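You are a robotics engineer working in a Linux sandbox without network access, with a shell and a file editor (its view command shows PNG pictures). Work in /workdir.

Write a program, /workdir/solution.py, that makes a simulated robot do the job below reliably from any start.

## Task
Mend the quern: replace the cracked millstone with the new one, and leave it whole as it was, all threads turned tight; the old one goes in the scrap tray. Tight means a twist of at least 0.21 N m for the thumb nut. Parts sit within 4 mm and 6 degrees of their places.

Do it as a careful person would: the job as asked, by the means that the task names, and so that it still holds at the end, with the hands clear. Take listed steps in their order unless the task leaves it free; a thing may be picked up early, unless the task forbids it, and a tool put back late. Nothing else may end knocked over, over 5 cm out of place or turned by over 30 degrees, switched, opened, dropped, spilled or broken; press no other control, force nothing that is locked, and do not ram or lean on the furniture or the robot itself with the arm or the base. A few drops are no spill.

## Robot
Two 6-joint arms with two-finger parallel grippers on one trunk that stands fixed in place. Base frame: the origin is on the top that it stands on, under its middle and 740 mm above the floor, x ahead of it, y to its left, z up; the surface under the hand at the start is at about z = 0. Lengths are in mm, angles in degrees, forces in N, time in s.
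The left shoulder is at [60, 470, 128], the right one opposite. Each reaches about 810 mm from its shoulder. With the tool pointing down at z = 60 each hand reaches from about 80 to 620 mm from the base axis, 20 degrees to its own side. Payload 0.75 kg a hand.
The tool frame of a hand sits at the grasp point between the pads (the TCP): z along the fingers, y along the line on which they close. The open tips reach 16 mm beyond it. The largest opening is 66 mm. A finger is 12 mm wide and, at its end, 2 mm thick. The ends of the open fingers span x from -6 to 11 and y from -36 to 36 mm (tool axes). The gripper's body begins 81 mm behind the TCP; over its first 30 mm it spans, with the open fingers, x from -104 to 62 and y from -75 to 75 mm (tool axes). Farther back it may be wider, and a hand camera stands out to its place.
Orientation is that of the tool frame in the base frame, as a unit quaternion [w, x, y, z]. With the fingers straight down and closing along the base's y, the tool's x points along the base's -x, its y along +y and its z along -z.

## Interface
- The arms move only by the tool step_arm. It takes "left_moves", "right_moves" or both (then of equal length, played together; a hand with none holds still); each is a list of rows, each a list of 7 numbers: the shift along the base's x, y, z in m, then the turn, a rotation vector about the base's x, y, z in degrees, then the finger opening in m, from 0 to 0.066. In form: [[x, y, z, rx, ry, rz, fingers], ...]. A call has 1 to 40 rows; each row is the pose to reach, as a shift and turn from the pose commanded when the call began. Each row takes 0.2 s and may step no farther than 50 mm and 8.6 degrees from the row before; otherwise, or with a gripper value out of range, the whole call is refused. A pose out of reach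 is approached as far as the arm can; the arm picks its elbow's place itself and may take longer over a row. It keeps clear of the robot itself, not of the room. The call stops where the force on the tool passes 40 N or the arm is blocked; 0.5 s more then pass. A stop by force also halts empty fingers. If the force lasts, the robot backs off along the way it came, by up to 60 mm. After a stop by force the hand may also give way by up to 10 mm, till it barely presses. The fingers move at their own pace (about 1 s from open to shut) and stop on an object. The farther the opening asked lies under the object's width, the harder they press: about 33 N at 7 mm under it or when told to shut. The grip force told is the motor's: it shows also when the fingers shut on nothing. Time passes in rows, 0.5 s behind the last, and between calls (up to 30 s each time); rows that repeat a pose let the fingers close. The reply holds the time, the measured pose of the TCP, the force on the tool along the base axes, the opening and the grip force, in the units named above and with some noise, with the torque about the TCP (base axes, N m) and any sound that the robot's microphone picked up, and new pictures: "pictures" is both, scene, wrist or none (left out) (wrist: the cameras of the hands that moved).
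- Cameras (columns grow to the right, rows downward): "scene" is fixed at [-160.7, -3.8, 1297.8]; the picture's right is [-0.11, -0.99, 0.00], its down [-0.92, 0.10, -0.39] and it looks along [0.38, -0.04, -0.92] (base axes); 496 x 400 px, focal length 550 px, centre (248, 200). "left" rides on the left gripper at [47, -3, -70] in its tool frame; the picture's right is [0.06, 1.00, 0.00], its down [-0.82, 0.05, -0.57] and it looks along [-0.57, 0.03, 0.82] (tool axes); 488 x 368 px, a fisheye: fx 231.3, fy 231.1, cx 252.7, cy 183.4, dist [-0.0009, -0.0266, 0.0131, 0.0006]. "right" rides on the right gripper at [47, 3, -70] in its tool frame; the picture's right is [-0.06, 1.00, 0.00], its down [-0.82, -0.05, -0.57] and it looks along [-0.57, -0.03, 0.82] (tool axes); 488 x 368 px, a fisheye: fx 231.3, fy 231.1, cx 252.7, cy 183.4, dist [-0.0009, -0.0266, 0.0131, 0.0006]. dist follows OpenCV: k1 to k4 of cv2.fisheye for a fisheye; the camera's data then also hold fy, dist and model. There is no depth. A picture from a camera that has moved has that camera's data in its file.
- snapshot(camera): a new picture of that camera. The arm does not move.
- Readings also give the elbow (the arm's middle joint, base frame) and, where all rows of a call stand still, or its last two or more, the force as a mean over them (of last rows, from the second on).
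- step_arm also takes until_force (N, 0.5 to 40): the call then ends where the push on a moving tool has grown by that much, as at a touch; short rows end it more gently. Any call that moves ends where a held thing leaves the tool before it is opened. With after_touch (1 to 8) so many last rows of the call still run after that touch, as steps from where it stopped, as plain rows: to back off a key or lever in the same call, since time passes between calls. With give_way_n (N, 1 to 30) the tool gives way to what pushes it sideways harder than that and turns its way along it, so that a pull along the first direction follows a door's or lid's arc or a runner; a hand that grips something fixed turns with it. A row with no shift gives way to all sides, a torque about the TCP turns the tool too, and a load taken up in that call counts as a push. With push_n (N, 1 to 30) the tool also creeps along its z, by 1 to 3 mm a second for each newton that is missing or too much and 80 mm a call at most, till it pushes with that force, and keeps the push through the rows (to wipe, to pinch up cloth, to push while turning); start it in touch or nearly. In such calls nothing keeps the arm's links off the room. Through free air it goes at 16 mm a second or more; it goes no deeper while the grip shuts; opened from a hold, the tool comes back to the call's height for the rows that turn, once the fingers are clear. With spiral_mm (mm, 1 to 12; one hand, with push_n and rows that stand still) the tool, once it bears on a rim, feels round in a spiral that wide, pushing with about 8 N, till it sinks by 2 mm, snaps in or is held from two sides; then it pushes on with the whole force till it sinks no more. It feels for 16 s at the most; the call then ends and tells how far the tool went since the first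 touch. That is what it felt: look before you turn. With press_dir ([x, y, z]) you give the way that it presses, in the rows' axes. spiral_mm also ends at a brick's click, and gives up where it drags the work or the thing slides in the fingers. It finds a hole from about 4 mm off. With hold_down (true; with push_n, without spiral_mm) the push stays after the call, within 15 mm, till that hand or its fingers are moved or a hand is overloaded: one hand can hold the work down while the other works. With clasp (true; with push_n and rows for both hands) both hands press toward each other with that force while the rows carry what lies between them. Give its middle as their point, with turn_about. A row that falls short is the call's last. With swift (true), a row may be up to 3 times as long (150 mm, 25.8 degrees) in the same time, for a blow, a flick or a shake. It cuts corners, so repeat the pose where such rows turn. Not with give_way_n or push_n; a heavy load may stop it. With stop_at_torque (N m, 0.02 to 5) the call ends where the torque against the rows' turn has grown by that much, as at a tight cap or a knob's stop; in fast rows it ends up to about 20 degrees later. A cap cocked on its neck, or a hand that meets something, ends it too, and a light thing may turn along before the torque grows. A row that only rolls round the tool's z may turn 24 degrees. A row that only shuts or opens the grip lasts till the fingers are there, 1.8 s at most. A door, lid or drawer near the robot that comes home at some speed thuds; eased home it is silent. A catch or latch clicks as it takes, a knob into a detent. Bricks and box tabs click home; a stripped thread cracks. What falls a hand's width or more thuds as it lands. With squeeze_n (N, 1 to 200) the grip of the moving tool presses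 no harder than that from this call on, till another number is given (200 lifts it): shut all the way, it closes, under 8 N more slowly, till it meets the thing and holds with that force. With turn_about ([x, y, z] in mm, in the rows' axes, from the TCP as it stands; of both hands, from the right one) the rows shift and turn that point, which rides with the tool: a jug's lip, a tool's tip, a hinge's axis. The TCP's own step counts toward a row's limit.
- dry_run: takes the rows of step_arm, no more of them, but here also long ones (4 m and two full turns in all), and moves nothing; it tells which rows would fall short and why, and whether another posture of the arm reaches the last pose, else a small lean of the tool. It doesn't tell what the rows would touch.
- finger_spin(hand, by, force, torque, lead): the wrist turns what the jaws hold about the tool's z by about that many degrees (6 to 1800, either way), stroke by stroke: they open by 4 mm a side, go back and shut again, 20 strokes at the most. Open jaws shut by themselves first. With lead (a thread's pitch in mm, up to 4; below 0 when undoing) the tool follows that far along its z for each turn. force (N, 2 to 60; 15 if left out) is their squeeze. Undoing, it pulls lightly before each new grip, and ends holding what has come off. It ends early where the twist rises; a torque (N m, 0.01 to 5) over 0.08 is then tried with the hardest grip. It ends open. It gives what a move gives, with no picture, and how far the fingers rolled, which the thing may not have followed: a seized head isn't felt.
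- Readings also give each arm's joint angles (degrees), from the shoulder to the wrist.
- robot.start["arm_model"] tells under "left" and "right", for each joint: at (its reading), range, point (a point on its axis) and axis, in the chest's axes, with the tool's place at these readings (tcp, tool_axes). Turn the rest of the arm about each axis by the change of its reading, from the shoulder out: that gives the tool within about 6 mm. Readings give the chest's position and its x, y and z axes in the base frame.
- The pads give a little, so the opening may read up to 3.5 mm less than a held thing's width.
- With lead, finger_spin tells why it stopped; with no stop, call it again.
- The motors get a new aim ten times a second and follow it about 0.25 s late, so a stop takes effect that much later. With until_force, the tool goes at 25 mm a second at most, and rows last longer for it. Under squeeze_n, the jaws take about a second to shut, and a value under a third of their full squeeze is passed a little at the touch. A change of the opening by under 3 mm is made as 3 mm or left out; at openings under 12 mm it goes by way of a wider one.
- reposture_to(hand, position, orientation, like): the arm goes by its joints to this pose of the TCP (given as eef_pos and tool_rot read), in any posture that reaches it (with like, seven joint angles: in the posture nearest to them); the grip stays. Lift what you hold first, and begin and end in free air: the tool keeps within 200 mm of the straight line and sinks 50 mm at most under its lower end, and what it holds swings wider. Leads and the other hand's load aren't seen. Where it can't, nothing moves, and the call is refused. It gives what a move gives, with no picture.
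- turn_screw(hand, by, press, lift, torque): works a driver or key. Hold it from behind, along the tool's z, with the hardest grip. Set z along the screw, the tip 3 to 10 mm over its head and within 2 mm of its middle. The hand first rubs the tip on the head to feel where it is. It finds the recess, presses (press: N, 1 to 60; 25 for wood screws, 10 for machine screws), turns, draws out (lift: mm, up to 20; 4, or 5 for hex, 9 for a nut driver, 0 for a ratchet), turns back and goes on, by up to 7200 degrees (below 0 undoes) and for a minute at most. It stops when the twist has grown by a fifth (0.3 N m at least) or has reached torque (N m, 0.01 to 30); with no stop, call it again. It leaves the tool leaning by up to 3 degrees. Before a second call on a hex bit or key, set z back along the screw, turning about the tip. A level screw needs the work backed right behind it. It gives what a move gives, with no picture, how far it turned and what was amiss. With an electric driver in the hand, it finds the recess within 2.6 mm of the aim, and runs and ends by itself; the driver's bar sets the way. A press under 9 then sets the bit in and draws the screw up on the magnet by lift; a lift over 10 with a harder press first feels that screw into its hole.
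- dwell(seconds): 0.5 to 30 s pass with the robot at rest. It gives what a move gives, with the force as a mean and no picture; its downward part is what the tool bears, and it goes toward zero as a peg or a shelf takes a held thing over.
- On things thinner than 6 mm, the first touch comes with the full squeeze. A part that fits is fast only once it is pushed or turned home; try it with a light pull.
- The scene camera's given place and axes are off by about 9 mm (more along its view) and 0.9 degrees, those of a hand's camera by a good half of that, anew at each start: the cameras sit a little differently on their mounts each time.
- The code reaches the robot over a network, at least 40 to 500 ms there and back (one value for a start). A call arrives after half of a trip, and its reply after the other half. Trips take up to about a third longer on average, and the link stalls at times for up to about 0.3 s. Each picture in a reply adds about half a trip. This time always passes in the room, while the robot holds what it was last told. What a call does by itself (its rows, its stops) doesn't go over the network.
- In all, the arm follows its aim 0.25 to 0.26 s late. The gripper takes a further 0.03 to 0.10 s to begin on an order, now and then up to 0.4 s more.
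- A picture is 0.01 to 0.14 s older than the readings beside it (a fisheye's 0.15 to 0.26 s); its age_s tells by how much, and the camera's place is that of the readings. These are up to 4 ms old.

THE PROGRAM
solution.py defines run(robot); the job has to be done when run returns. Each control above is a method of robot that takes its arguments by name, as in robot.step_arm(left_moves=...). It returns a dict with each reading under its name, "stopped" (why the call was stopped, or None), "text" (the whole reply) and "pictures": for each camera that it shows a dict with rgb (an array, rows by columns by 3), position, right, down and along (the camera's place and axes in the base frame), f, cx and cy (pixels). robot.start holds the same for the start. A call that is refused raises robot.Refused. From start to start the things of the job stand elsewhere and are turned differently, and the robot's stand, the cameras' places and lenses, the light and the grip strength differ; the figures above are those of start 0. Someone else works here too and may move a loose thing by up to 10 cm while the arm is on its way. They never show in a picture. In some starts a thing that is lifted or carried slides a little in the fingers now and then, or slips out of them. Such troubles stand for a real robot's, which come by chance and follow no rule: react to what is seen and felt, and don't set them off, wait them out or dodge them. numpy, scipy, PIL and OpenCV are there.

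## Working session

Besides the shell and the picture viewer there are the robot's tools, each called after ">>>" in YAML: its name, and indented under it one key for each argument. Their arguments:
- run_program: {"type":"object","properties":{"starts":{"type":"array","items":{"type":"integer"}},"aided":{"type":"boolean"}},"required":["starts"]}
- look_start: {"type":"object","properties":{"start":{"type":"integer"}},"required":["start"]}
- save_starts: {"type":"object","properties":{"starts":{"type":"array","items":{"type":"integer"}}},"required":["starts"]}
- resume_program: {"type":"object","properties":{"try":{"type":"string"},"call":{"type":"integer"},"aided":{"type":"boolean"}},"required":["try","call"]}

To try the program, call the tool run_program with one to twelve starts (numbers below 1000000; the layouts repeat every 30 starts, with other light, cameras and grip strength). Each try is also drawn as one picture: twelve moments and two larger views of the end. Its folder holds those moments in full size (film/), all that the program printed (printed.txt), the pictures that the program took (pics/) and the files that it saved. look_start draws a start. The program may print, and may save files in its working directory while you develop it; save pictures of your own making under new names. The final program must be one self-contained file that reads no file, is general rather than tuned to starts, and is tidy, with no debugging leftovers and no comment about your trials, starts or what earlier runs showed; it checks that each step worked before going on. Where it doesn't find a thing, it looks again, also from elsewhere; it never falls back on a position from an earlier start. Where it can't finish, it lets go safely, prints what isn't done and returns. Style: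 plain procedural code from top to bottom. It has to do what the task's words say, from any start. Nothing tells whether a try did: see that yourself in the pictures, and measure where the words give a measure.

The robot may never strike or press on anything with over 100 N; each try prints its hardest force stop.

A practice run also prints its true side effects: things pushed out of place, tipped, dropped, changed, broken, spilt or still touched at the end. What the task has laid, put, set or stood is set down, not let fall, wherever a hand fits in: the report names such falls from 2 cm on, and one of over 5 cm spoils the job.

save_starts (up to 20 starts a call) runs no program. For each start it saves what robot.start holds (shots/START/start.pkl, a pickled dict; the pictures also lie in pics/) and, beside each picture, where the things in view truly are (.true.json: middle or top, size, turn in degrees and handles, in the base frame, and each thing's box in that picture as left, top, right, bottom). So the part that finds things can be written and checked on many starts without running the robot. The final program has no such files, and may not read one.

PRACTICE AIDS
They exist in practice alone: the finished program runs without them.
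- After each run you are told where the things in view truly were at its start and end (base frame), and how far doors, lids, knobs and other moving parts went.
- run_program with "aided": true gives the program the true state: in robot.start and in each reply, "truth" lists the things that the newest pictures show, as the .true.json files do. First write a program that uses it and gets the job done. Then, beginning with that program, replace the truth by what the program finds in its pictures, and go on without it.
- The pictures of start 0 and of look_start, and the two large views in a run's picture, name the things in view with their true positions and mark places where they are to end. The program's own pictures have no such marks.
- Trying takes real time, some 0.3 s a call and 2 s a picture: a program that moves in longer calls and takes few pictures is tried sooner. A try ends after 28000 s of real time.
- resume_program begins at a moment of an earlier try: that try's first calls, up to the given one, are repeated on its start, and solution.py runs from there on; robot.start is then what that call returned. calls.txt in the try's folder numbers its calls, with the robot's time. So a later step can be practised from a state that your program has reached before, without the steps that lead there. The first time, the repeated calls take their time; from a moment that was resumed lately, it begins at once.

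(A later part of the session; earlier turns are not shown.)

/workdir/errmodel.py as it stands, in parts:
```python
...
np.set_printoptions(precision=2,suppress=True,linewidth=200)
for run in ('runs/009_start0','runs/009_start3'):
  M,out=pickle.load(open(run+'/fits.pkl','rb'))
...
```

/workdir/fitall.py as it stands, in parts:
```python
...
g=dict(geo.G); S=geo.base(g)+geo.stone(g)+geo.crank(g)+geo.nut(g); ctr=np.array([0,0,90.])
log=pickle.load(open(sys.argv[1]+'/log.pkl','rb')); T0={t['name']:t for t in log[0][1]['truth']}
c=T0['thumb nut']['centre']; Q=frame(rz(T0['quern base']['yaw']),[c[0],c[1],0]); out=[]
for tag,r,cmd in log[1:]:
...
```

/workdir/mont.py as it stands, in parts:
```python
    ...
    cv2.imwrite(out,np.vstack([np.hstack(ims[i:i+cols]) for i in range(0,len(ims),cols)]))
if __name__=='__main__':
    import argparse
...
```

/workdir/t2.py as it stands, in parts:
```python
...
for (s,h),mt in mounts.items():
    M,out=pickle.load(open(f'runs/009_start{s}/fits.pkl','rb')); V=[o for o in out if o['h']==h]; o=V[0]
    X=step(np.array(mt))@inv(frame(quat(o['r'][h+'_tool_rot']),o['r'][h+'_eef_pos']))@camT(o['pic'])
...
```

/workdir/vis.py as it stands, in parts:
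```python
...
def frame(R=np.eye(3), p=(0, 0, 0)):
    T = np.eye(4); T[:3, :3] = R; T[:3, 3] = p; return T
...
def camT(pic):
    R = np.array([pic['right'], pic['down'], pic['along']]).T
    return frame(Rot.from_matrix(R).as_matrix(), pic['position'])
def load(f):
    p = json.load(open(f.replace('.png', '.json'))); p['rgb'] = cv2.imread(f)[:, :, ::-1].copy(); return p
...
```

View /workdir/v/a.png

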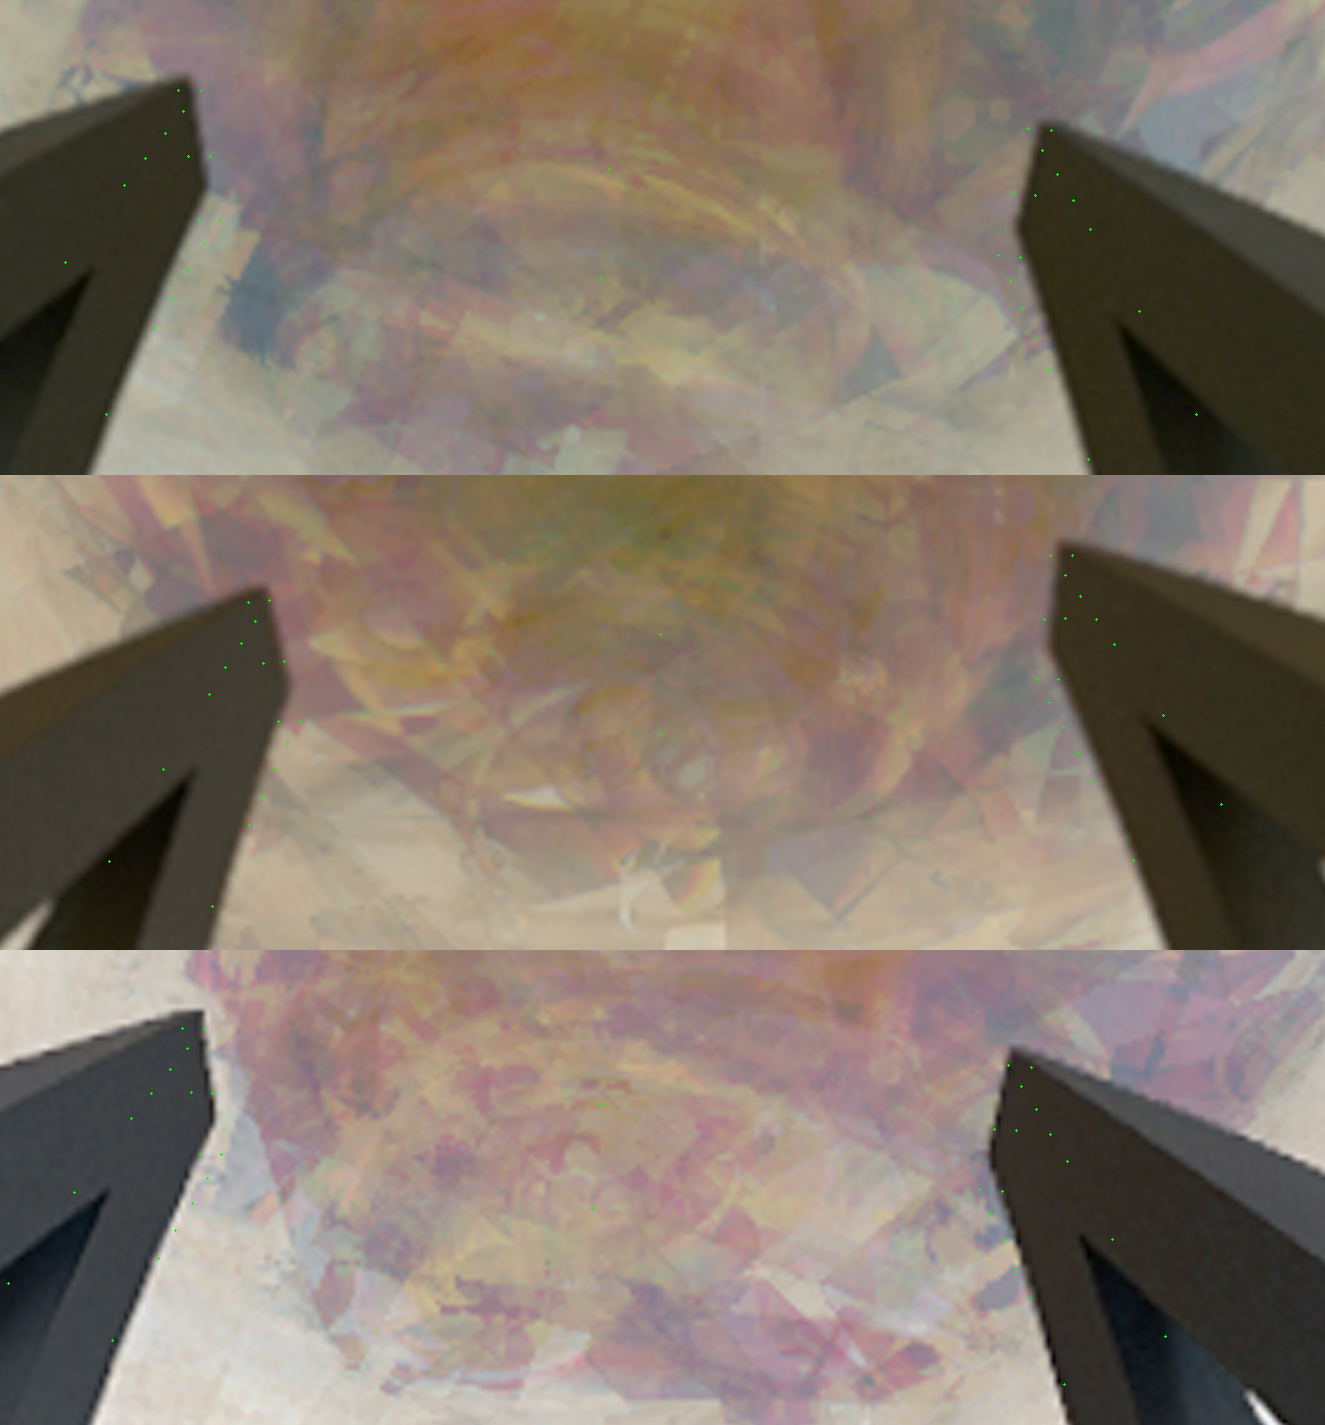

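```bash
mkdir -p /workdir/src; cd /workdir; cat > src/a_head.py <<'EOF'
"""Mend the quern: nut and crank off, cracked stone to the tray, new stone on, crank and nut back.

Each arm first calibrates itself on pictures of the quern. Parts are found by fitting their
outlines to the pictures. Lengths are in mm, angles in degrees, poses are 4 x 4 matrices.
"""
from types import SimpleNamespace

import cv2
import numpy as np
from scipy.optimize import least_squares

HANDS = ("left", "right")
OPEN = 66.0
TIP = 16.0                     # the fingers reach this far beyond the TCP
BOARD_Z = 11.0
DOWN = np.diag([-1.0, 1.0, -1.0, 1.0])

# Solids in a part's own frame, whose origin is the middle of its underside:
# ("box", x0, x1, y0, y1, z0, z1), ("rod", x, y, radius, z0, z1), ("tube" or "lip", inner, outer, z0, z1)
# and ("spot", x, y, radius, z, z) for a hole in a face.
BASE = [("box", -78, 78, -78, 78, 0, 26.1), ("tube", 59, 63.3, 26.1, 47), ("lip", 56.1, 64.9, 45, 53.7),
        ("rod", 0, 0, 45.9, 26.1, 54)]
STONE = [("rod", 0, 0, 45, 0, 23), ("rod", 0, 0, 12, 23, 50), ("box", -8, 8, -8, 8, 50, 58)]
CRANK = [("box", -14.9, 14.9, -14.9, 14.9, 0, 9), ("box", -63, 84.3, -7.8, 7.8, 0, 7),
         ("rod", -63.3, 0, 18.5, 0, 14), ("rod", 74.3, 0, 9.4, 7, 45)]
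NUT = [("rod", 0, 0, 14.8, 0, 12.2)]
STONE_SEAT, CRANK_SEAT, NUT_SEAT, SPINDLE_TOP = 54.0, 104.0, 113.0, 128.0     # heights over the base's underside

# Edges of a finger, as x, y (outward from its pad) and z in the tool frame.
FINGER_EDGES = [((7.0, 0, 16), (-3.5, 0, 16)), ((-3.5, 0, 16), (-9.0, 0, -24)), ((7.0, 2, 16), (12.0, 12, -14))]
FINGER_HULL = [(7, 0, 16), (-3.5, 0, 16), (7, 2, 16), (-16, 0, -70), (22, 0, -70), (22, 45, -55), (22, 34, -36)]

SLACK = np.array([0.3, 1.7, 0.6, 0.3, 0.3, 0.5])     # friction band of each joint
SAG = np.array([0.0, 0.1, -0.45, 0.0, 0.0, 0.0])     # bend of each joint at 300 mm of lever

S = SimpleNamespace()                                # what is known in this run


class Stuck(Exception):
    """A step that could not be done."""


EOF
cat > src/b_pose.py <<'EOF'
# ---------------------------------------------------------------- poses and kinematics

def pose(shift=(0, 0, 0), turn=(0, 0, 0)):
    T = np.eye(4)
    T[:3, :3] = cv2.Rodrigues(np.radians(np.array(turn, float)))[0]
    T[:3, 3] = shift
    return T


def step(v):
    return pose(v[:3], v[3:])


def up(z):
    return pose((0, 0, z))


def spin(angle):
    return pose(turn=(0, 0, angle))


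def inv(T):
    return np.linalg.inv(T)


def put(T, points):
    return np.asarray(points, float) @ T[:3, :3].T + T[:3, 3]


def rotvec(R):
    v = np.array([R[2, 1] - R[1, 2], R[0, 2] - R[2, 0], R[1, 0] - R[0, 1]]) / 2
    sine, cosine = np.linalg.norm(v), (R[0, 0] + R[1, 1] + R[2, 2] - 1) / 2
    if cosine < -0.9:
        return np.degrees(cv2.Rodrigues(R[:3, :3].copy())[0].ravel())
    return np.degrees(v * (np.arctan2(sine, cosine) / sine if sine > 1e-9 else 1.0))


def gap(A, B):
    """Shift and turn, in the outer frame, that take pose B to pose A."""
    return np.r_[A[:3, 3] - B[:3, 3], rotvec(A[:3, :3] @ B[:3, :3].T)]


def moved(T, v):
    M = pose(turn=v[3:]) @ T
    M[:3, 3] = T[:3, 3] + v[:3]
    return M


def wrap(angle, period=360.0):
    return (angle + period / 2) % period - period / 2


def yaw_of(T):
    return np.degrees(np.arctan2(T[1, 0], T[0, 0]))


def tilt_of(T):
    return np.degrees(np.arccos(np.clip(T[2, 2], -1, 1)))


def apart(A, B):
    return np.hypot(*(A[:2, 3] - B[:2, 3]))


def forward(arm, q):
    """Tool pose and Jacobian (per degree) at the joint angles q."""
    T, axes, points = np.eye(4), [], []
    for axis, point, angle in zip(arm.axes, arm.points, q - arm.zero):
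        axes.append(T[:3, :3] @ axis)
        points.append(put(T, point))
        joint = pose(turn=axis * angle)
        joint[:3, 3] = point - joint[:3, :3] @ point
        T = T @ joint
    T = T @ arm.tool
    return T, np.c_[np.radians(np.cross(axes, T[:3, 3] - np.array(points))), axes].T


def inverse(arm, T, q):
    """Joint angles near q for the tool pose T, or None."""
    for _ in range(40):
        now, J = forward(arm, q)
        change = np.linalg.solve(J.T @ J + 1e-4 * np.eye(6), J.T @ gap(T, now))
        q = q + change * min(1.0, 25.0 / (abs(change).max() + 1e-9))
        if abs(change).max() < 1e-3:
            return q if np.linalg.norm(gap(T, now)) < 0.1 else None
    return None


def bend(arm, q):
    return SAG * forward(arm, q)[1][2] / np.radians(300.0)


def true_pose(arm, q):
    return forward(arm, q + arm.offsets + bend(arm, q))[0]


def joints_for(arm, T):
    """Joint readings at which the tool truly is at T, or None if that is out of comfortable reach."""
    side = np.sign(arm.points[0][1])
    q = np.array([-side * heading(arm, T), 10.0, 90.0, 0.0, 70.0, 0.0])
    q = inverse(arm, T, q)
    if q is None:
        return None
    q = wrap(q - arm.offsets - bend(arm, q))
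    margin = np.array([3, 5, 18, 3, 3, 3])
    return q if ((q > arm.limits[:, 0] + margin) & (q < arm.limits[:, 1] - margin)).all() else None


def heading(arm, T):
    d = T[:2, 3] - arm.points[0][:2]
    return np.degrees(np.arctan2(d[1], d[0]))


def aim(arm, point, lean=0.0, roll=0.0):
    """Tool pose at a point: fingers down, leaning away from the shoulder, camera on the shoulder's side."""
    at = pose(point)
    return at @ spin(heading(arm, at)) @ pose(turn=(0, -lean, 0)) @ spin(roll) @ DOWN


def make_arm(hand, start):
    model, used = start["arm_model"][hand], [0, 1, 3, 4, 5, 6]
    chest = np.array(start["chest position"])
    tool = pose(np.array(model["tcp"]) + chest, rotvec(np.array(model["tool_axes"]).T))
    axes = np.array(model["axis"])[used]
    arm = SimpleNamespace(name=hand, tool=tool, axes=axes / np.linalg.norm(axes, axis=1, keepdims=True),
                          points=np.array(model["point"])[used] + chest, zero=np.array(model["at"])[used],
                          limits=np.array(model["range"])[used], offsets=np.zeros(6), slack=SLACK / 2,
                          fingers=OPEN, load=None)
    read_arm(arm, start)
    arm.command = arm.q
    arm.mount = inv(arm.read) @ camera_pose(start["pictures"][hand])
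    return arm


def read_arm(arm, reply):
    w, *v = np.array(reply[arm.name + "_tool_rot"], float)
    size = np.linalg.norm(v)
    arm.read = pose(reply[arm.name + "_eef_pos"], np.array(v) / size * 2 * np.degrees(np.arctan2(size, w)))
    rough = np.delete(reply[arm.name + "_joint angles"], 2)
    fine = inverse(arm, arm.read, rough)
    arm.q = rough if fine is None else fine
    arm.at = true_pose(arm, arm.q)
    arm.width = reply[arm.name + "_grip_width"]


EOF
cat > src/d_vision.py <<'EOF'
# ---------------------------------------------------------------- cameras and outlines

def camera_pose(picture):
    return pose(picture["position"], rotvec(np.array([picture["right"], picture["down"], picture["along"]]).T))


def project(lens, P):
    """Pixels of points given in the camera's frame."""
    r = np.hypot(P[..., 0], P[..., 1]) + 1e-9
    if lens.get("model") == "fisheye":
        angle = np.arctan2(r, P[..., 2])
        scale = angle * np.polyval([*lens["dist"][::-1], 1.0], angle ** 2) / r
    else:
        scale = 1 / np.maximum(P[..., 2], 1.0)
    return P[..., :2] * scale[..., None] * [lens["f"], lens.get("fy", lens["f"])] + [lens["cx"], lens["cy"]]


def ray(lens, pixel):
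    v = (np.asarray(pixel, float) - [lens["cx"], lens["cy"]]) / [lens["f"], lens.get("fy", lens["f"])]
    r = np.hypot(v[..., 0], v[..., 1]) + 1e-9
    angle = np.arctan(r)
    if lens.get("model") == "fisheye":
        for _ in range(8):
            angle = r / np.polyval([*lens["dist"][::-1], 1.0], angle ** 2)
    return np.concatenate([v * (np.sin(angle) / r)[..., None], np.cos(angle)[..., None]], -1)


def make_view(picture, arm=None):
    """A picture with its camera's pose, a colour-stressed copy and the mask of its usable pixels."""
    rgb = np.asarray(picture["rgb"], np.float32)
    grey = rgb.mean(2, keepdims=True)
    view = SimpleNamespace(lens=picture, rgb=rgb, vivid=cv2.GaussianBlur(2 * rgb - grey, (0, 0), 0.7), arm=arm,
                           clear=np.zeros(rgb.shape[:2], np.uint8))
    view.clear[3:-3, 3:-3] = 1
    if arm is None:
        view.at = S.scene_fix @ camera_pose(picture)
        return view
    view.q, view.at = arm.q, arm.at @ arm.mount
    rows, columns = np.indices(view.clear.shape)
    view.clear[np.hypot(columns - picture["cx"], rows - picture["cy"]) > 238] = 0
    for side in (-1, 1):
        corners = (np.array(FINGER_HULL, float) + [0, arm.width / 2, 0]) * [1, side, 1]
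        for a in corners:
            for b in corners:
                for c in np.linspace(a, b, 6):
                    fan = project(picture, put(inv(arm.mount), np.linspace(corners[0], c, 8)))
                    cv2.polylines(view.clear, [np.int32(fan)], False, 0, 9)
    return view


def usable(view, pixels):
    p = np.round(pixels).astype(int)
    return view.clear[p[..., 1].clip(0, view.clear.shape[0] - 1), p[..., 0].clip(0, view.clear.shape[1] - 1)] > 0


def circle(x, y, radius, z, count):
    a = np.arange(count) * 2 * np.pi / count
    return np.c_[x + radius * np.cos(a), y + radius * np.sin(a), np.full(count, z)], np.c_[-np.sin(a), np.cos(a), 0 * a]


def segment(a, b, count):
    a, b = np.array(a, float), np.array(b, float)
    return a + (b - a) * (np.arange(count)[:, None] + 0.5) / count, np.tile((b - a) / np.linalg.norm(b - a), (count, 1))


def edges(solid, eye):
    """Points and directions along the edges and silhouettes of a solid."""
    kind, z0, z1 = solid[0], solid[-2], solid[-1]
    if kind == "box":
        x0, x1, y0, y1 = solid[1:5]
        corners, found = [(x0, y0), (x1, y0), (x1, y1), (x0, y1)], []
        for a, b in zip(corners, corners[1:] + corners[:1]):
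            count = 3 + 5 * round(np.hypot(a[0] - b[0], a[1] - b[1]) / 20)
            found += [segment((*a, z), (*b, z), count) for z in (z0, z1)] + [segment((*a, z0), (*a, z1), 3)]
        return found
    if kind == "lip":
        P, along = circle(0, 0, (solid[1] + solid[2]) / 2, (z0 + z1) / 2, 60)
        out = np.cross(along, P - eye)
        out *= (solid[2] - solid[1]) / 2 / np.linalg.norm(out, axis=1, keepdims=True)
        return [(P + out, along), (P - out, along)]
    if kind == "spot":
        return [circle(*solid[1:5], 12)]
    x, y, radius = solid[1:4] if kind == "rod" else (0, 0, solid[2])
    found = [circle(x, y, radius, z, 60 if radius > 25 else 28) for z in ((z0, z1) if kind == "rod" else (z0,))]
    for side in (-1, 1):
        a = np.arctan2(eye[1] - y, eye[0] - x) + side * np.arccos(min(1, radius / np.hypot(eye[0] - x, eye[1] - y)))
        rim = x + radius * np.cos(a), y + radius * np.sin(a)
        found.append(segment((*rim, z0), (*rim, z1), 6))
    return found


def between(start, d, low, high):
    d = np.where(abs(d) < 1e-9, 1e-9, d)
    return np.minimum((low - start) / d, (high - start) / d), np.maximum((low - start) / d, (high - start) / d)


def within(start, d, radius):
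    a, b = (d[:, :2] ** 2).sum(1) + 1e-12, d[:, :2] @ start[:2]
    square = b * b - a * (start[:2] @ start[:2] - radius ** 2)
    root = np.sqrt(np.maximum(square, 0))
    return np.where(square > 0, (-b - root) / a, 9), np.where(square > 0, (-b + root) / a, 9)


def hidden(solids, eye, P):
    """Which points lie behind one of the solids, seen from the eye."""
    d, hit = P - eye, np.zeros(len(P), bool)
    for solid in solids:
        kind = solid[0]
        skin = 1.5 if kind == "lip" else 0.3
        spans = [between(eye[2], d[:, 2], solid[-2] + skin, solid[-1] - skin)]
        if kind == "box":
            spans += [between(eye[k], d[:, k], solid[1 + 2 * k] + skin, solid[2 + 2 * k] - skin) for k in (0, 1)]
        elif kind == "rod":
            spans.append(within(eye - [solid[1], solid[2], 0], d, solid[3] - skin))
        elif kind == "spot":
            continue
        else:
            spans.append(within(eye, d, solid[2] - skin))
        enter, leave = np.max(spans, 0)[0].clip(0), np.min(spans, 0)[1].clip(None, 1)
        through = enter < leave
        if kind in ("tube", "lip"):
            hole = within(eye, d, solid[1] + skin)
            through &= (enter < hole[0]) | (leave > hole[1])
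        hit |= through
    return hit


def outline(view, solids, T, others=()):
    """Visible edge points of a part at the pose T: in the part's frame, as pixels, and their normals."""
    to_camera = inv(view.at) @ T
    eye = inv(to_camera)[:3, 3]
    found = [edge for solid in solids for edge in edges(solid, eye)]
    P, along = np.vstack([e[0] for e in found]), np.vstack([e[1] for e in found])
    seen = ~hidden(solids, eye, P)
    for other, place in others:
        seen &= ~hidden(other, put(inv(place) @ T, eye), put(inv(place) @ T, P))
    return (P[seen], *pixels_and_normals(view.lens, to_camera, P[seen], along[seen]))


def pixels_and_normals(lens, to_camera, P, along):
    pixels = project(lens, put(to_camera, P))
    tangent = project(lens, put(to_camera, P + 0.1 * along)) - pixels
    return pixels, tangent[:, ::-1] * [-1, 1] / (np.linalg.norm(tangent, axis=1, keepdims=True) + 1e-12)


def nearest_edges(image, pixels, normals, reach):
    """For each pixel the picture's edge along its normal, and how much that edge counts (0 to 1)."""
    s = np.arange(-reach - 1.5, reach + 1.51, 0.5)
    line = pixels[:, None] + normals[:, None] * s[None, :, None]
    aside = (normals[:, ::-1] * [-1, 1])[:, None]
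    colour = sum(cv2.remap(image, np.float32(line + k * aside), None, cv2.INTER_LINEAR, borderMode=cv2.BORDER_REPLICATE)
                 for k in (-1.2, 0, 1.2)) / 3
    slope = np.linalg.norm(colour[:, 4:] - colour[:, :-4], axis=2) / np.sqrt(colour[:, 2:-2].mean(2).clip(0) + 15)
    before, here, after, s = slope[:, :-2], slope[:, 1:-1], slope[:, 2:], s[3:-3]
    score = ((here >= before) & (here > after)) * np.minimum(here, 3 + 0.2 * here) * np.exp(-0.85 * (s / reach) ** 2)
    pick = np.arange(len(pixels)), score.argmax(1)
    bow = np.minimum(before[pick] - 2 * here[pick] + after[pick], -1e-6)
    offset = s[pick[1]] + np.clip(0.25 * (before[pick] - after[pick]) / bow, -0.5, 0.5)
    return pixels + normals * offset[:, None], (score[pick] > 0) * np.clip((here[pick] - 0.5) / 1.5, 0, 1)


def match(view, solids, T, reach, others=()):
    """Pairs a part's visible edge points with edges in the picture."""
    P, pixels, normals = outline(view, solids, T, others)
    keep = usable(view, pixels)
    if not keep.any():
        return P[keep], pixels[keep], normals[keep], np.zeros(0)
    found, weight = nearest_edges(view.vivid, pixels[keep], normals[keep], reach)
    return P[keep], found, normals[keep], weight


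def misfit(lens, to_camera, pairs):
    P, found, normals, _ = pairs
    return ((project(lens, put(to_camera, P)) - found) * normals).sum(1)


def refine(views, solids, T, spread, others=(), prior=None, reaches=(8, 6, 4, 3, 3, 2, 2)):
    """Fits a part's pose to the views. spread: how far each of its six values may be from the prior's.

    Returns the pose, the share of its visible outline that the pictures confirm, and that outline's size."""
    prior, stiffness = T if prior is None else prior, 4 / np.array(spread, float) ** 2
    for reach in reaches:
        pairs = [match(view, solids, T, reach, others) for view in views]
        weight = np.concatenate([p[3] for p in pairs])
        if len(weight) < 8:
            return T, 0.0, 0
        for _ in range(3):
            errors = [np.concatenate([misfit(view.lens, inv(view.at) @ T @ step(v), p) for view, p in zip(views, pairs)])
                      for v in np.vstack([np.zeros(6), 1e-3 * np.eye(6)])]
            error, J = errors[0], (np.array(errors[1:]) - errors[0]).T / 1e-3
            w = weight / (1 + (4 * error / reach) ** 2)
            drift = gap(inv(prior) @ T, np.eye(4))
            T = T @ step(-np.linalg.solve(J.T @ (J * w[:, None]) + np.diag(stiffness),
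                                          J.T @ (w * error) + stiffness * drift))
    return T, np.mean((abs(error) < 0.9) * np.minimum(1, 3 * weight)), len(weight)


def edge_maps(view, pad):
    """How strong the picture's edges are, for eight directions."""
    image = cv2.GaussianBlur(view.vivid, (0, 0), 1)
    scale = 4 * np.sqrt(image.mean(2).clip(0) + 15)
    gx, gy, maps = cv2.Sobel(image, cv2.CV_32F, 1, 0), cv2.Sobel(image, cv2.CV_32F, 0, 1), []
    for a in np.arange(8) * np.pi / 8:
        across, along = gx * np.cos(a) + gy * np.sin(a), gy * np.cos(a) - gx * np.sin(a)
        strength = np.clip((np.linalg.norm(across, axis=2) - np.linalg.norm(along, axis=2)) / scale, 0, 2)
        strength = np.where(view.clear > 0, strength, 0.3).astype(np.float32)
        maps.append(np.pad(cv2.GaussianBlur(strength, (0, 0), 1.5), pad, constant_values=0.3))
    return maps


def search(view, solids, guesses, spread, reach=30, others=(), tries=5):
    """Slides the outline of each guess over the picture and refines the best hits."""
    maps, hits = edge_maps(view, 2 * reach + 1), []
    height, width = view.clear.shape
    for T in guesses:
        P, pixels, normals = outline(view, solids, T, others)
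        if len(P) < 8:
            continue
        bins = np.round(np.arctan2(normals[:, 1], normals[:, 0]) / np.pi * 8).astype(int) % 8
        corners = np.round(pixels).astype(int).clip(-reach, [width + reach, height + reach]) + reach + 1
        score = sum(maps[k][v:v + 2 * reach + 1:2, u:u + 2 * reach + 1:2] for k, (u, v) in zip(bins, corners)) / len(P)
        row, column = np.unravel_index(score.argmax(), score.shape)
        middle = put(inv(view.at) @ T, P.mean(0))
        shifted = ray(view.lens, project(view.lens, middle) + [2 * column - reach, 2 * row - reach])
        hits.append((score.max(), pose(view.at[:3, :3] @ (shifted * np.linalg.norm(middle) - middle)) @ T))
    hits.sort(key=lambda hit: -hit[0])
    fits = [refine([view], solids, T, spread, others) for _, T in hits[:tries]]
    return max(fits, key=lambda fit: fit[1], default=(guesses[0], 0.0, 0))


def stacked(*layers):
    """The solids of parts that sit on one axis, each at its height."""
    return [(*solid[:-2], solid[-2] + z, solid[-1] + z) for solids, z in layers for solid in solids]


WHOLE = stacked((BASE, 0), (STONE, STONE_SEAT), (CRANK, CRANK_SEAT), (NUT, NUT_SEAT))


EOF
cat > src/e_calib.py <<'EOF'
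# ---------------------------------------------------------------- self-calibration

def finger_pairs(arm, views, mount, reach):
    """Pairs the edges of the open fingers with edges in a blend of the views, where only they stand still."""
    blend = cv2.GaussianBlur(np.float32(np.percentile([view.rgb for view in views], 70, axis=0)), (0, 0), 0.7)
    found = [segment(*(np.array(edge) + [0, OPEN / 2, 0]) * [1, side, 1], 24) for edge in FINGER_EDGES for side in (-1, 1)]
    P, along = np.vstack([e[0][3:-3] for e in found]), np.vstack([e[1][3:-3] for e in found])
    pixels, normals = pixels_and_normals(views[0].lens, inv(mount), P, along)
    edge, weight = nearest_edges(blend, pixels, normals, reach)
    return P, edge, normals, weight


def adjust(views, fits):
    """Finds the joint offsets and camera mounts of both arms and the quern's pose that explain the views.

    fits holds for each view the quern's pose in that camera's frame."""
    arms = list(S.arms.values())
    mounts, quern = [arm.mount for arm in arms], S.quern
    bends = [bend(view.arm, view.q) for view in views]
    spread = np.r_[np.tile([1.5, 1.5, 1.5, 3, 3, 6, 6, 6, 6, 0.5, 0.5, 0.5], 2), 50, 50, 20]

    def unpack(x):
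        placed = [step(x[12 * k + 6:12 * k + 12]) @ mount for k, mount in enumerate(mounts)]
        base = quern @ pose((x[24], x[25], 0), (0, 0, x[26]))
        eyes = [forward(view.arm, view.q + x[12 * k:12 * k + 6] + sag)[0] @ placed[k]
                for view, sag in zip(views, bends) for k in [HANDS.index(view.arm.name)]]
        return placed, base, eyes

    def pose_errors(x):
        _, base, eyes = unpack(x)
        errors = [gap(eye @ fit @ up(80), base @ up(80)) * [1, 1, 1, 2, 2, 2] for eye, fit in zip(eyes, fits)]
        return np.r_[np.ravel(errors), x / spread]

    def edge_errors(x):
        placed, base, eyes = unpack(x)
        errors = [misfit(view.lens, inv(eye) @ base, p) * p[3] for view, eye, p in zip(views, eyes, pairs)]
        errors += [misfit(own[0].lens, inv(mount), p) * p[3] for own, mount, p in zip(by_arm, placed, tips)]
        return np.concatenate(errors + [x / spread])

    x = least_squares(pose_errors, np.zeros(27), loss="soft_l1", max_nfev=12).x
    by_arm = [[view for view in views if view.arm is arm] for arm in arms]
    for reach in (6, 4, 2, 2):
        placed, base, eyes = unpack(x)
        for view, eye in zip(views, eyes):
            view.at = eye
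        pairs = [match(view, WHOLE, base, reach) for view in views]
        tips = [finger_pairs(arm, own, mount, 2 * reach) for arm, own, mount in zip(arms, by_arm, placed)]
        x = least_squares(edge_errors, x, loss="cauchy", f_scale=reach / 3, max_nfev=4).x
    placed, S.quern, eyes = unpack(x)
    for k, arm in enumerate(arms):
        arm.offsets, arm.mount = x[12 * k:12 * k + 6], placed[k]
        arm.at = true_pose(arm, arm.q)
    for view, eye in zip(views, eyes):
        view.at = eye
    return [np.mean((abs(misfit(view.lens, inv(view.at) @ S.quern, p)) < 1) & (p[3] > 0.2)) for view, p in zip(views, pairs)]


EOF
cat > build.sh <<'EOF'
cd /workdir; cat $(ls src/[a-y]_*.py) > core.py
EOF
sh build.sh
cat > t3.py <<'EOF'
import core, pickle, time, sys; from core import *
np.set_printoptions(precision=2,suppress=True,linewidth=200)
def draw(view, items, scale=3):
    im = cv2.resize(view.rgb[:, :, ::-1].copy(), None, fx=scale, fy=scale, interpolation=cv2.INTER_CUBIC).clip(0,255)
    im = (255*(im/255.)**0.7).astype(np.uint8)
    m=cv2.resize(view.clear,None,fx=scale,fy=scale,interpolation=cv2.INTER_NEAREST)
    cv2.drawContours(im,cv2.findContours(m,cv2.RETR_LIST,cv2.CHAIN_APPROX_NONE)[0],-1,(255,0,255),1)
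    for px, col in items:
        for x, y in px:
            if abs(x) < 2000 and abs(y) < 2000: cv2.circle(im, (int(round((x+.5)*scale-.5)), int(round((y+.5)*scale-.5))), 1, col, -1)
    return im
def setup(run):
    log=pickle.load(open(run+'/log.pkl','rb')); start=log[0][1]; T0={t['name']:t for t in start['truth']}
    S.arms={h:make_arm(h,start) for h in HANDS}; S.scene_fix=np.eye(4)
    c=T0['thumb nut']['centre']; S.quern=pose((c[0],c[1],11),(0,0,T0['quern base']['yaw'])); views=[]; fits=[]
    M,out=pickle.load(open(run+'/fits.pkl','rb'))
    for o in out:
        arm=S.arms[o['h']]; read_arm(arm,o['r']); views.append(make_view(o['pic'],arm)); fits.append(o['T']@up(11))
    return views,fits
if __name__=='__main__':
  ims=[]
  for run in ('runs/009_start0','runs/009_start3'):
    t=time.time(); views,fits=setup(run); print(time.time()-t)
    good=adjust(views,fits); print(time.time()-t,np.array(good)); print(S.quern[:3,3],yaw_of(S.quern))
    for a in S.arms.values():
        print(a.offsets,a.mount[:3,3]); own=[v for v in views if v.arm is a]; v=make_view(own[0].lens,a); p=finger_pairs(a,own,a.mount,3)
        ims.append(draw(v,[(project(v.lens,put(inv(a.mount),p[0])),(0,255,0))],2)[180:])
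    pickle.dump((S.__dict__,views),open(run+'/cal.pkl','wb'))
  cv2.imwrite('v/a.png',np.vstack(ims[:2]))
EOF
export OMP_NUM_THREADS=1; python3 t3.py
```

```text
1.622279167175293
9.822573900222778 [0.8  0.81 0.77 0.87 0.79 0.81 0.77 0.76 0.88 0.73 0.79 0.75 0.74 0.81 0.88 0.78 0.7  0.84 0.73 0.77 0.6  0.6  0.65 0.74 0.74 0.76 0.83 0.87 0.86 0.72 0.78 0.75 0.81 0.73 0.76 0.71 0.71 0.8  0.91
 0.8  0.74 0.78 0.74 0.73 0.59 0.62 0.58 0.71]
[307.88  -3.88  11.  ] -47.30771216447242
[-0.8   0.37 -0.69  1.11  2.22  3.2 ] [ 41.85   1.92 -62.56]
[ 1.26  0.68 -0.69 -2.61 -0.2  -8.62] [ 43.95   3.43 -69.15]
1.3711416721343994
9.499797582626343 [0.78 0.77 0.9  0.93 0.83 0.83 0.82 0.83 0.85 0.85 0.76 0.77 0.78 0.74 0.87 0.73 0.83 0.82 0.7  0.77 0.62 0.57 0.61 0.79 0.7  0.77 0.73 0.83 0.73 0.77 0.72 0.8  0.82 0.75 0.72 0.75 0.74 0.7  0.86
 0.69 0.67 0.87 0.71 0.71 0.57 0.55 0.63 0.65]
[297.19  42.07  11.  ] -96.74779088613458
[ 1.65  0.76 -1.29 -3.17 -0.03 -1.19] [ 42.83   3.06 -66.97]
[-0.29  0.74 -0.66 -0.66  2.9  -1.41] [ 49.3    5.87 -71.71]
```

```bash
cd /workdir; ls; cat build.sh; wc -l src/*; cat src/a_head.py src/b_pose.py
```

```text
__pycache__
an1.py
an2.py
build.sh
cal.py
core.py
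dev.py
errmodel.py
fitall.py
geo.py
model.pkl
mont.py
pics
runs
shots
solution.py
src
start0
t1.py
t2.py
t3.py
v
vis.py
cd /workdir; cat $(ls src/[a-y]_*.py) > core.py
   42 src/a_head.py
  145 src/b_pose.py
  238 src/d_vision.py
   57 src/e_calib.py
  482 total
"""Mend the quern: nut and crank off, cracked stone to the tray, new stone on, crank and nut back.

Each arm first calibrates itself on pictures of the quern. Parts are found by fitting their
outlines to the pictures. Lengths are in mm, angles in degrees, poses are 4 x 4 matrices.
"""
from types import SimpleNamespace

import cv2
import numpy as np
from scipy.optimize import least_squares

HANDS = ("left", "right")
OPEN = 66.0
TIP = 16.0                     # the fingers reach this far beyond the TCP
BOARD_Z = 11.0
DOWN = np.diag([-1.0, 1.0, -1.0, 1.0])

# Solids in a part's own frame, whose origin is the middle of its underside:
# ("box", x0, x1, y0, y1, z0, z1), ("rod", x, y, radius, z0, z1), ("tube" or "lip", inner, outer, z0, z1)
# and ("spot", x, y, radius, z, z) for a hole in a face.
BASE = [("box", -78, 78, -78, 78, 0, 26.1), ("tube", 59, 63.3, 26.1, 47), ("lip", 56.1, 64.9, 45, 53.7),
        ("rod", 0, 0, 45.9, 26.1, 54)]
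STONE = [("rod", 0, 0, 45, 0, 23), ("rod", 0, 0, 12, 23, 50), ("box", -8, 8, -8, 8, 50, 58)]
CRANK = [("box", -14.9, 14.9, -14.9, 14.9, 0, 9), ("box", -63, 84.3, -7.8, 7.8, 0, 7),
         ("rod", -63.3, 0, 18.5, 0, 14), ("rod", 74.3, 0, 9.4, 7, 45)]
NUT = [("rod", 0, 0, 14.8, 0, 12.2)]
STONE_SEAT, CRANK_SEAT, NUT_SEAT, SPINDLE_TOP = 54.0, 104.0, 113.0, 128.0     # heights over the base's underside

# Edges of a finger, as x, y (outward from its pad) and z in the tool frame.
FINGER_EDGES = [((7.0, 0, 16), (-3.5, 0, 16)), ((-3.5, 0, 16), (-9.0, 0, -24)), ((7.0, 2, 16), (12.0, 12, -14))]
FINGER_HULL = [(7, 0, 16), (-3.5, 0, 16), (7, 2, 16), (-16, 0, -70), (22, 0, -70), (22, 45, -55), (22, 34, -36)]

SLACK = np.array([0.3, 1.7, 0.6, 0.3, 0.3, 0.5])     # friction band of each joint
SAG = np.array([0.0, 0.1, -0.45, 0.0, 0.0, 0.0])     # bend of each joint at 300 mm of lever

S = SimpleNamespace()                                # what is known in this run


class Stuck(Exception):
    """A step that could not be done."""


# ---------------------------------------------------------------- poses and kinematics

def pose(shift=(0, 0, 0), turn=(0, 0, 0)):
    T = np.eye(4)
    T[:3, :3] = cv2.Rodrigues(np.radians(np.array(turn, float)))[0]
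    T[:3, 3] = shift
    return T


def step(v):
    return pose(v[:3], v[3:])


def up(z):
    return pose((0, 0, z))


def spin(angle):
    return pose(turn=(0, 0, angle))


def inv(T):
    return np.linalg.inv(T)


def put(T, points):
    return np.asarray(points, float) @ T[:3, :3].T + T[:3, 3]


def rotvec(R):
    v = np.array([R[2, 1] - R[1, 2], R[0, 2] - R[2, 0], R[1, 0] - R[0, 1]]) / 2
    sine, cosine = np.linalg.norm(v), (R[0, 0] + R[1, 1] + R[2, 2] - 1) / 2
    if cosine < -0.9:
        return np.degrees(cv2.Rodrigues(R[:3, :3].copy())[0].ravel())
    return np.degrees(v * (np.arctan2(sine, cosine) / sine if sine > 1e-9 else 1.0))


def gap(A, B):
    """Shift and turn, in the outer frame, that take pose B to pose A."""
    return np.r_[A[:3, 3] - B[:3, 3], rotvec(A[:3, :3] @ B[:3, :3].T)]


def moved(T, v):
    M = pose(turn=v[3:]) @ T
    M[:3, 3] = T[:3, 3] + v[:3]
    return M


def wrap(angle, period=360.0):
    return (angle + period / 2) % period - period / 2


def yaw_of(T):
    return np.degrees(np.arctan2(T[1, 0], T[0, 0]))


def tilt_of(T):
    return np.degrees(np.arccos(np.clip(T[2, 2], -1, 1)))


def apart(A, B):
    return np.hypot(*(A[:2, 3] - B[:2, 3]))


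def forward(arm, q):
    """Tool pose and Jacobian (per degree) at the joint angles q."""
    T, axes, points = np.eye(4), [], []
    for axis, point, angle in zip(arm.axes, arm.points, q - arm.zero):
        axes.append(T[:3, :3] @ axis)
        points.append(put(T, point))
        joint = pose(turn=axis * angle)
        joint[:3, 3] = point - joint[:3, :3] @ point
        T = T @ joint
    T = T @ arm.tool
    return T, np.c_[np.radians(np.cross(axes, T[:3, 3] - np.array(points))), axes].T


def inverse(arm, T, q):
    """Joint angles near q for the tool pose T, or None."""
    for _ in range(40):
        now, J = forward(arm, q)
        change = np.linalg.solve(J.T @ J + 1e-4 * np.eye(6), J.T @ gap(T, now))
        q = q + change * min(1.0, 25.0 / (abs(change).max() + 1e-9))
        if abs(change).max() < 1e-3:
            return q if np.linalg.norm(gap(T, now)) < 0.1 else None
    return None


def bend(arm, q):
    return SAG * forward(arm, q)[1][2] / np.radians(300.0)


def true_pose(arm, q):
    return forward(arm, q + arm.offsets + bend(arm, q))[0]


def joints_for(arm, T):
    """Joint readings at which the tool truly is at T, or None if that is out of comfortable reach."""
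    side = np.sign(arm.points[0][1])
    q = np.array([-side * heading(arm, T), 10.0, 90.0, 0.0, 70.0, 0.0])
    q = inverse(arm, T, q)
    if q is None:
        return None
    q = wrap(q - arm.offsets - bend(arm, q))
    margin = np.array([3, 5, 18, 3, 3, 3])
    return q if ((q > arm.limits[:, 0] + margin) & (q < arm.limits[:, 1] - margin)).all() else None


def heading(arm, T):
    d = T[:2, 3] - arm.points[0][:2]
    return np.degrees(np.arctan2(d[1], d[0]))


def aim(arm, point, lean=0.0, roll=0.0):
    """Tool pose at a point: fingers down, leaning away from the shoulder, camera on the shoulder's side."""
    at = pose(point)
    return at @ spin(heading(arm, at)) @ pose(turn=(0, -lean, 0)) @ spin(roll) @ DOWN


def make_arm(hand, start):
    model, used = start["arm_model"][hand], [0, 1, 3, 4, 5, 6]
    chest = np.array(start["chest position"])
    tool = pose(np.array(model["tcp"]) + chest, rotvec(np.array(model["tool_axes"]).T))
    axes = np.array(model["axis"])[used]
    arm = SimpleNamespace(name=hand, tool=tool, axes=axes / np.linalg.norm(axes, axis=1, keepdims=True),
                          points=np.array(model["point"])[used] + chest, zero=np.array(model["at"])[used],
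                          limits=np.array(model["range"])[used], offsets=np.zeros(6), slack=SLACK / 2,
                          fingers=OPEN, load=None)
    read_arm(arm, start)
    arm.command = arm.q
    arm.mount = inv(arm.read) @ camera_pose(start["pictures"][hand])
    return arm


def read_arm(arm, reply):
    w, *v = np.array(reply[arm.name + "_tool_rot"], float)
    size = np.linalg.norm(v)
    arm.read = pose(reply[arm.name + "_eef_pos"], np.array(v) / size * 2 * np.degrees(np.arctan2(size, w)))
    rough = np.delete(reply[arm.name + "_joint angles"], 2)
    fine = inverse(arm, arm.read, rough)
    arm.q = rough if fine is None else fine
    arm.at = true_pose(arm, arm.q)
    arm.width = reply[arm.name + "_grip_width"]
```

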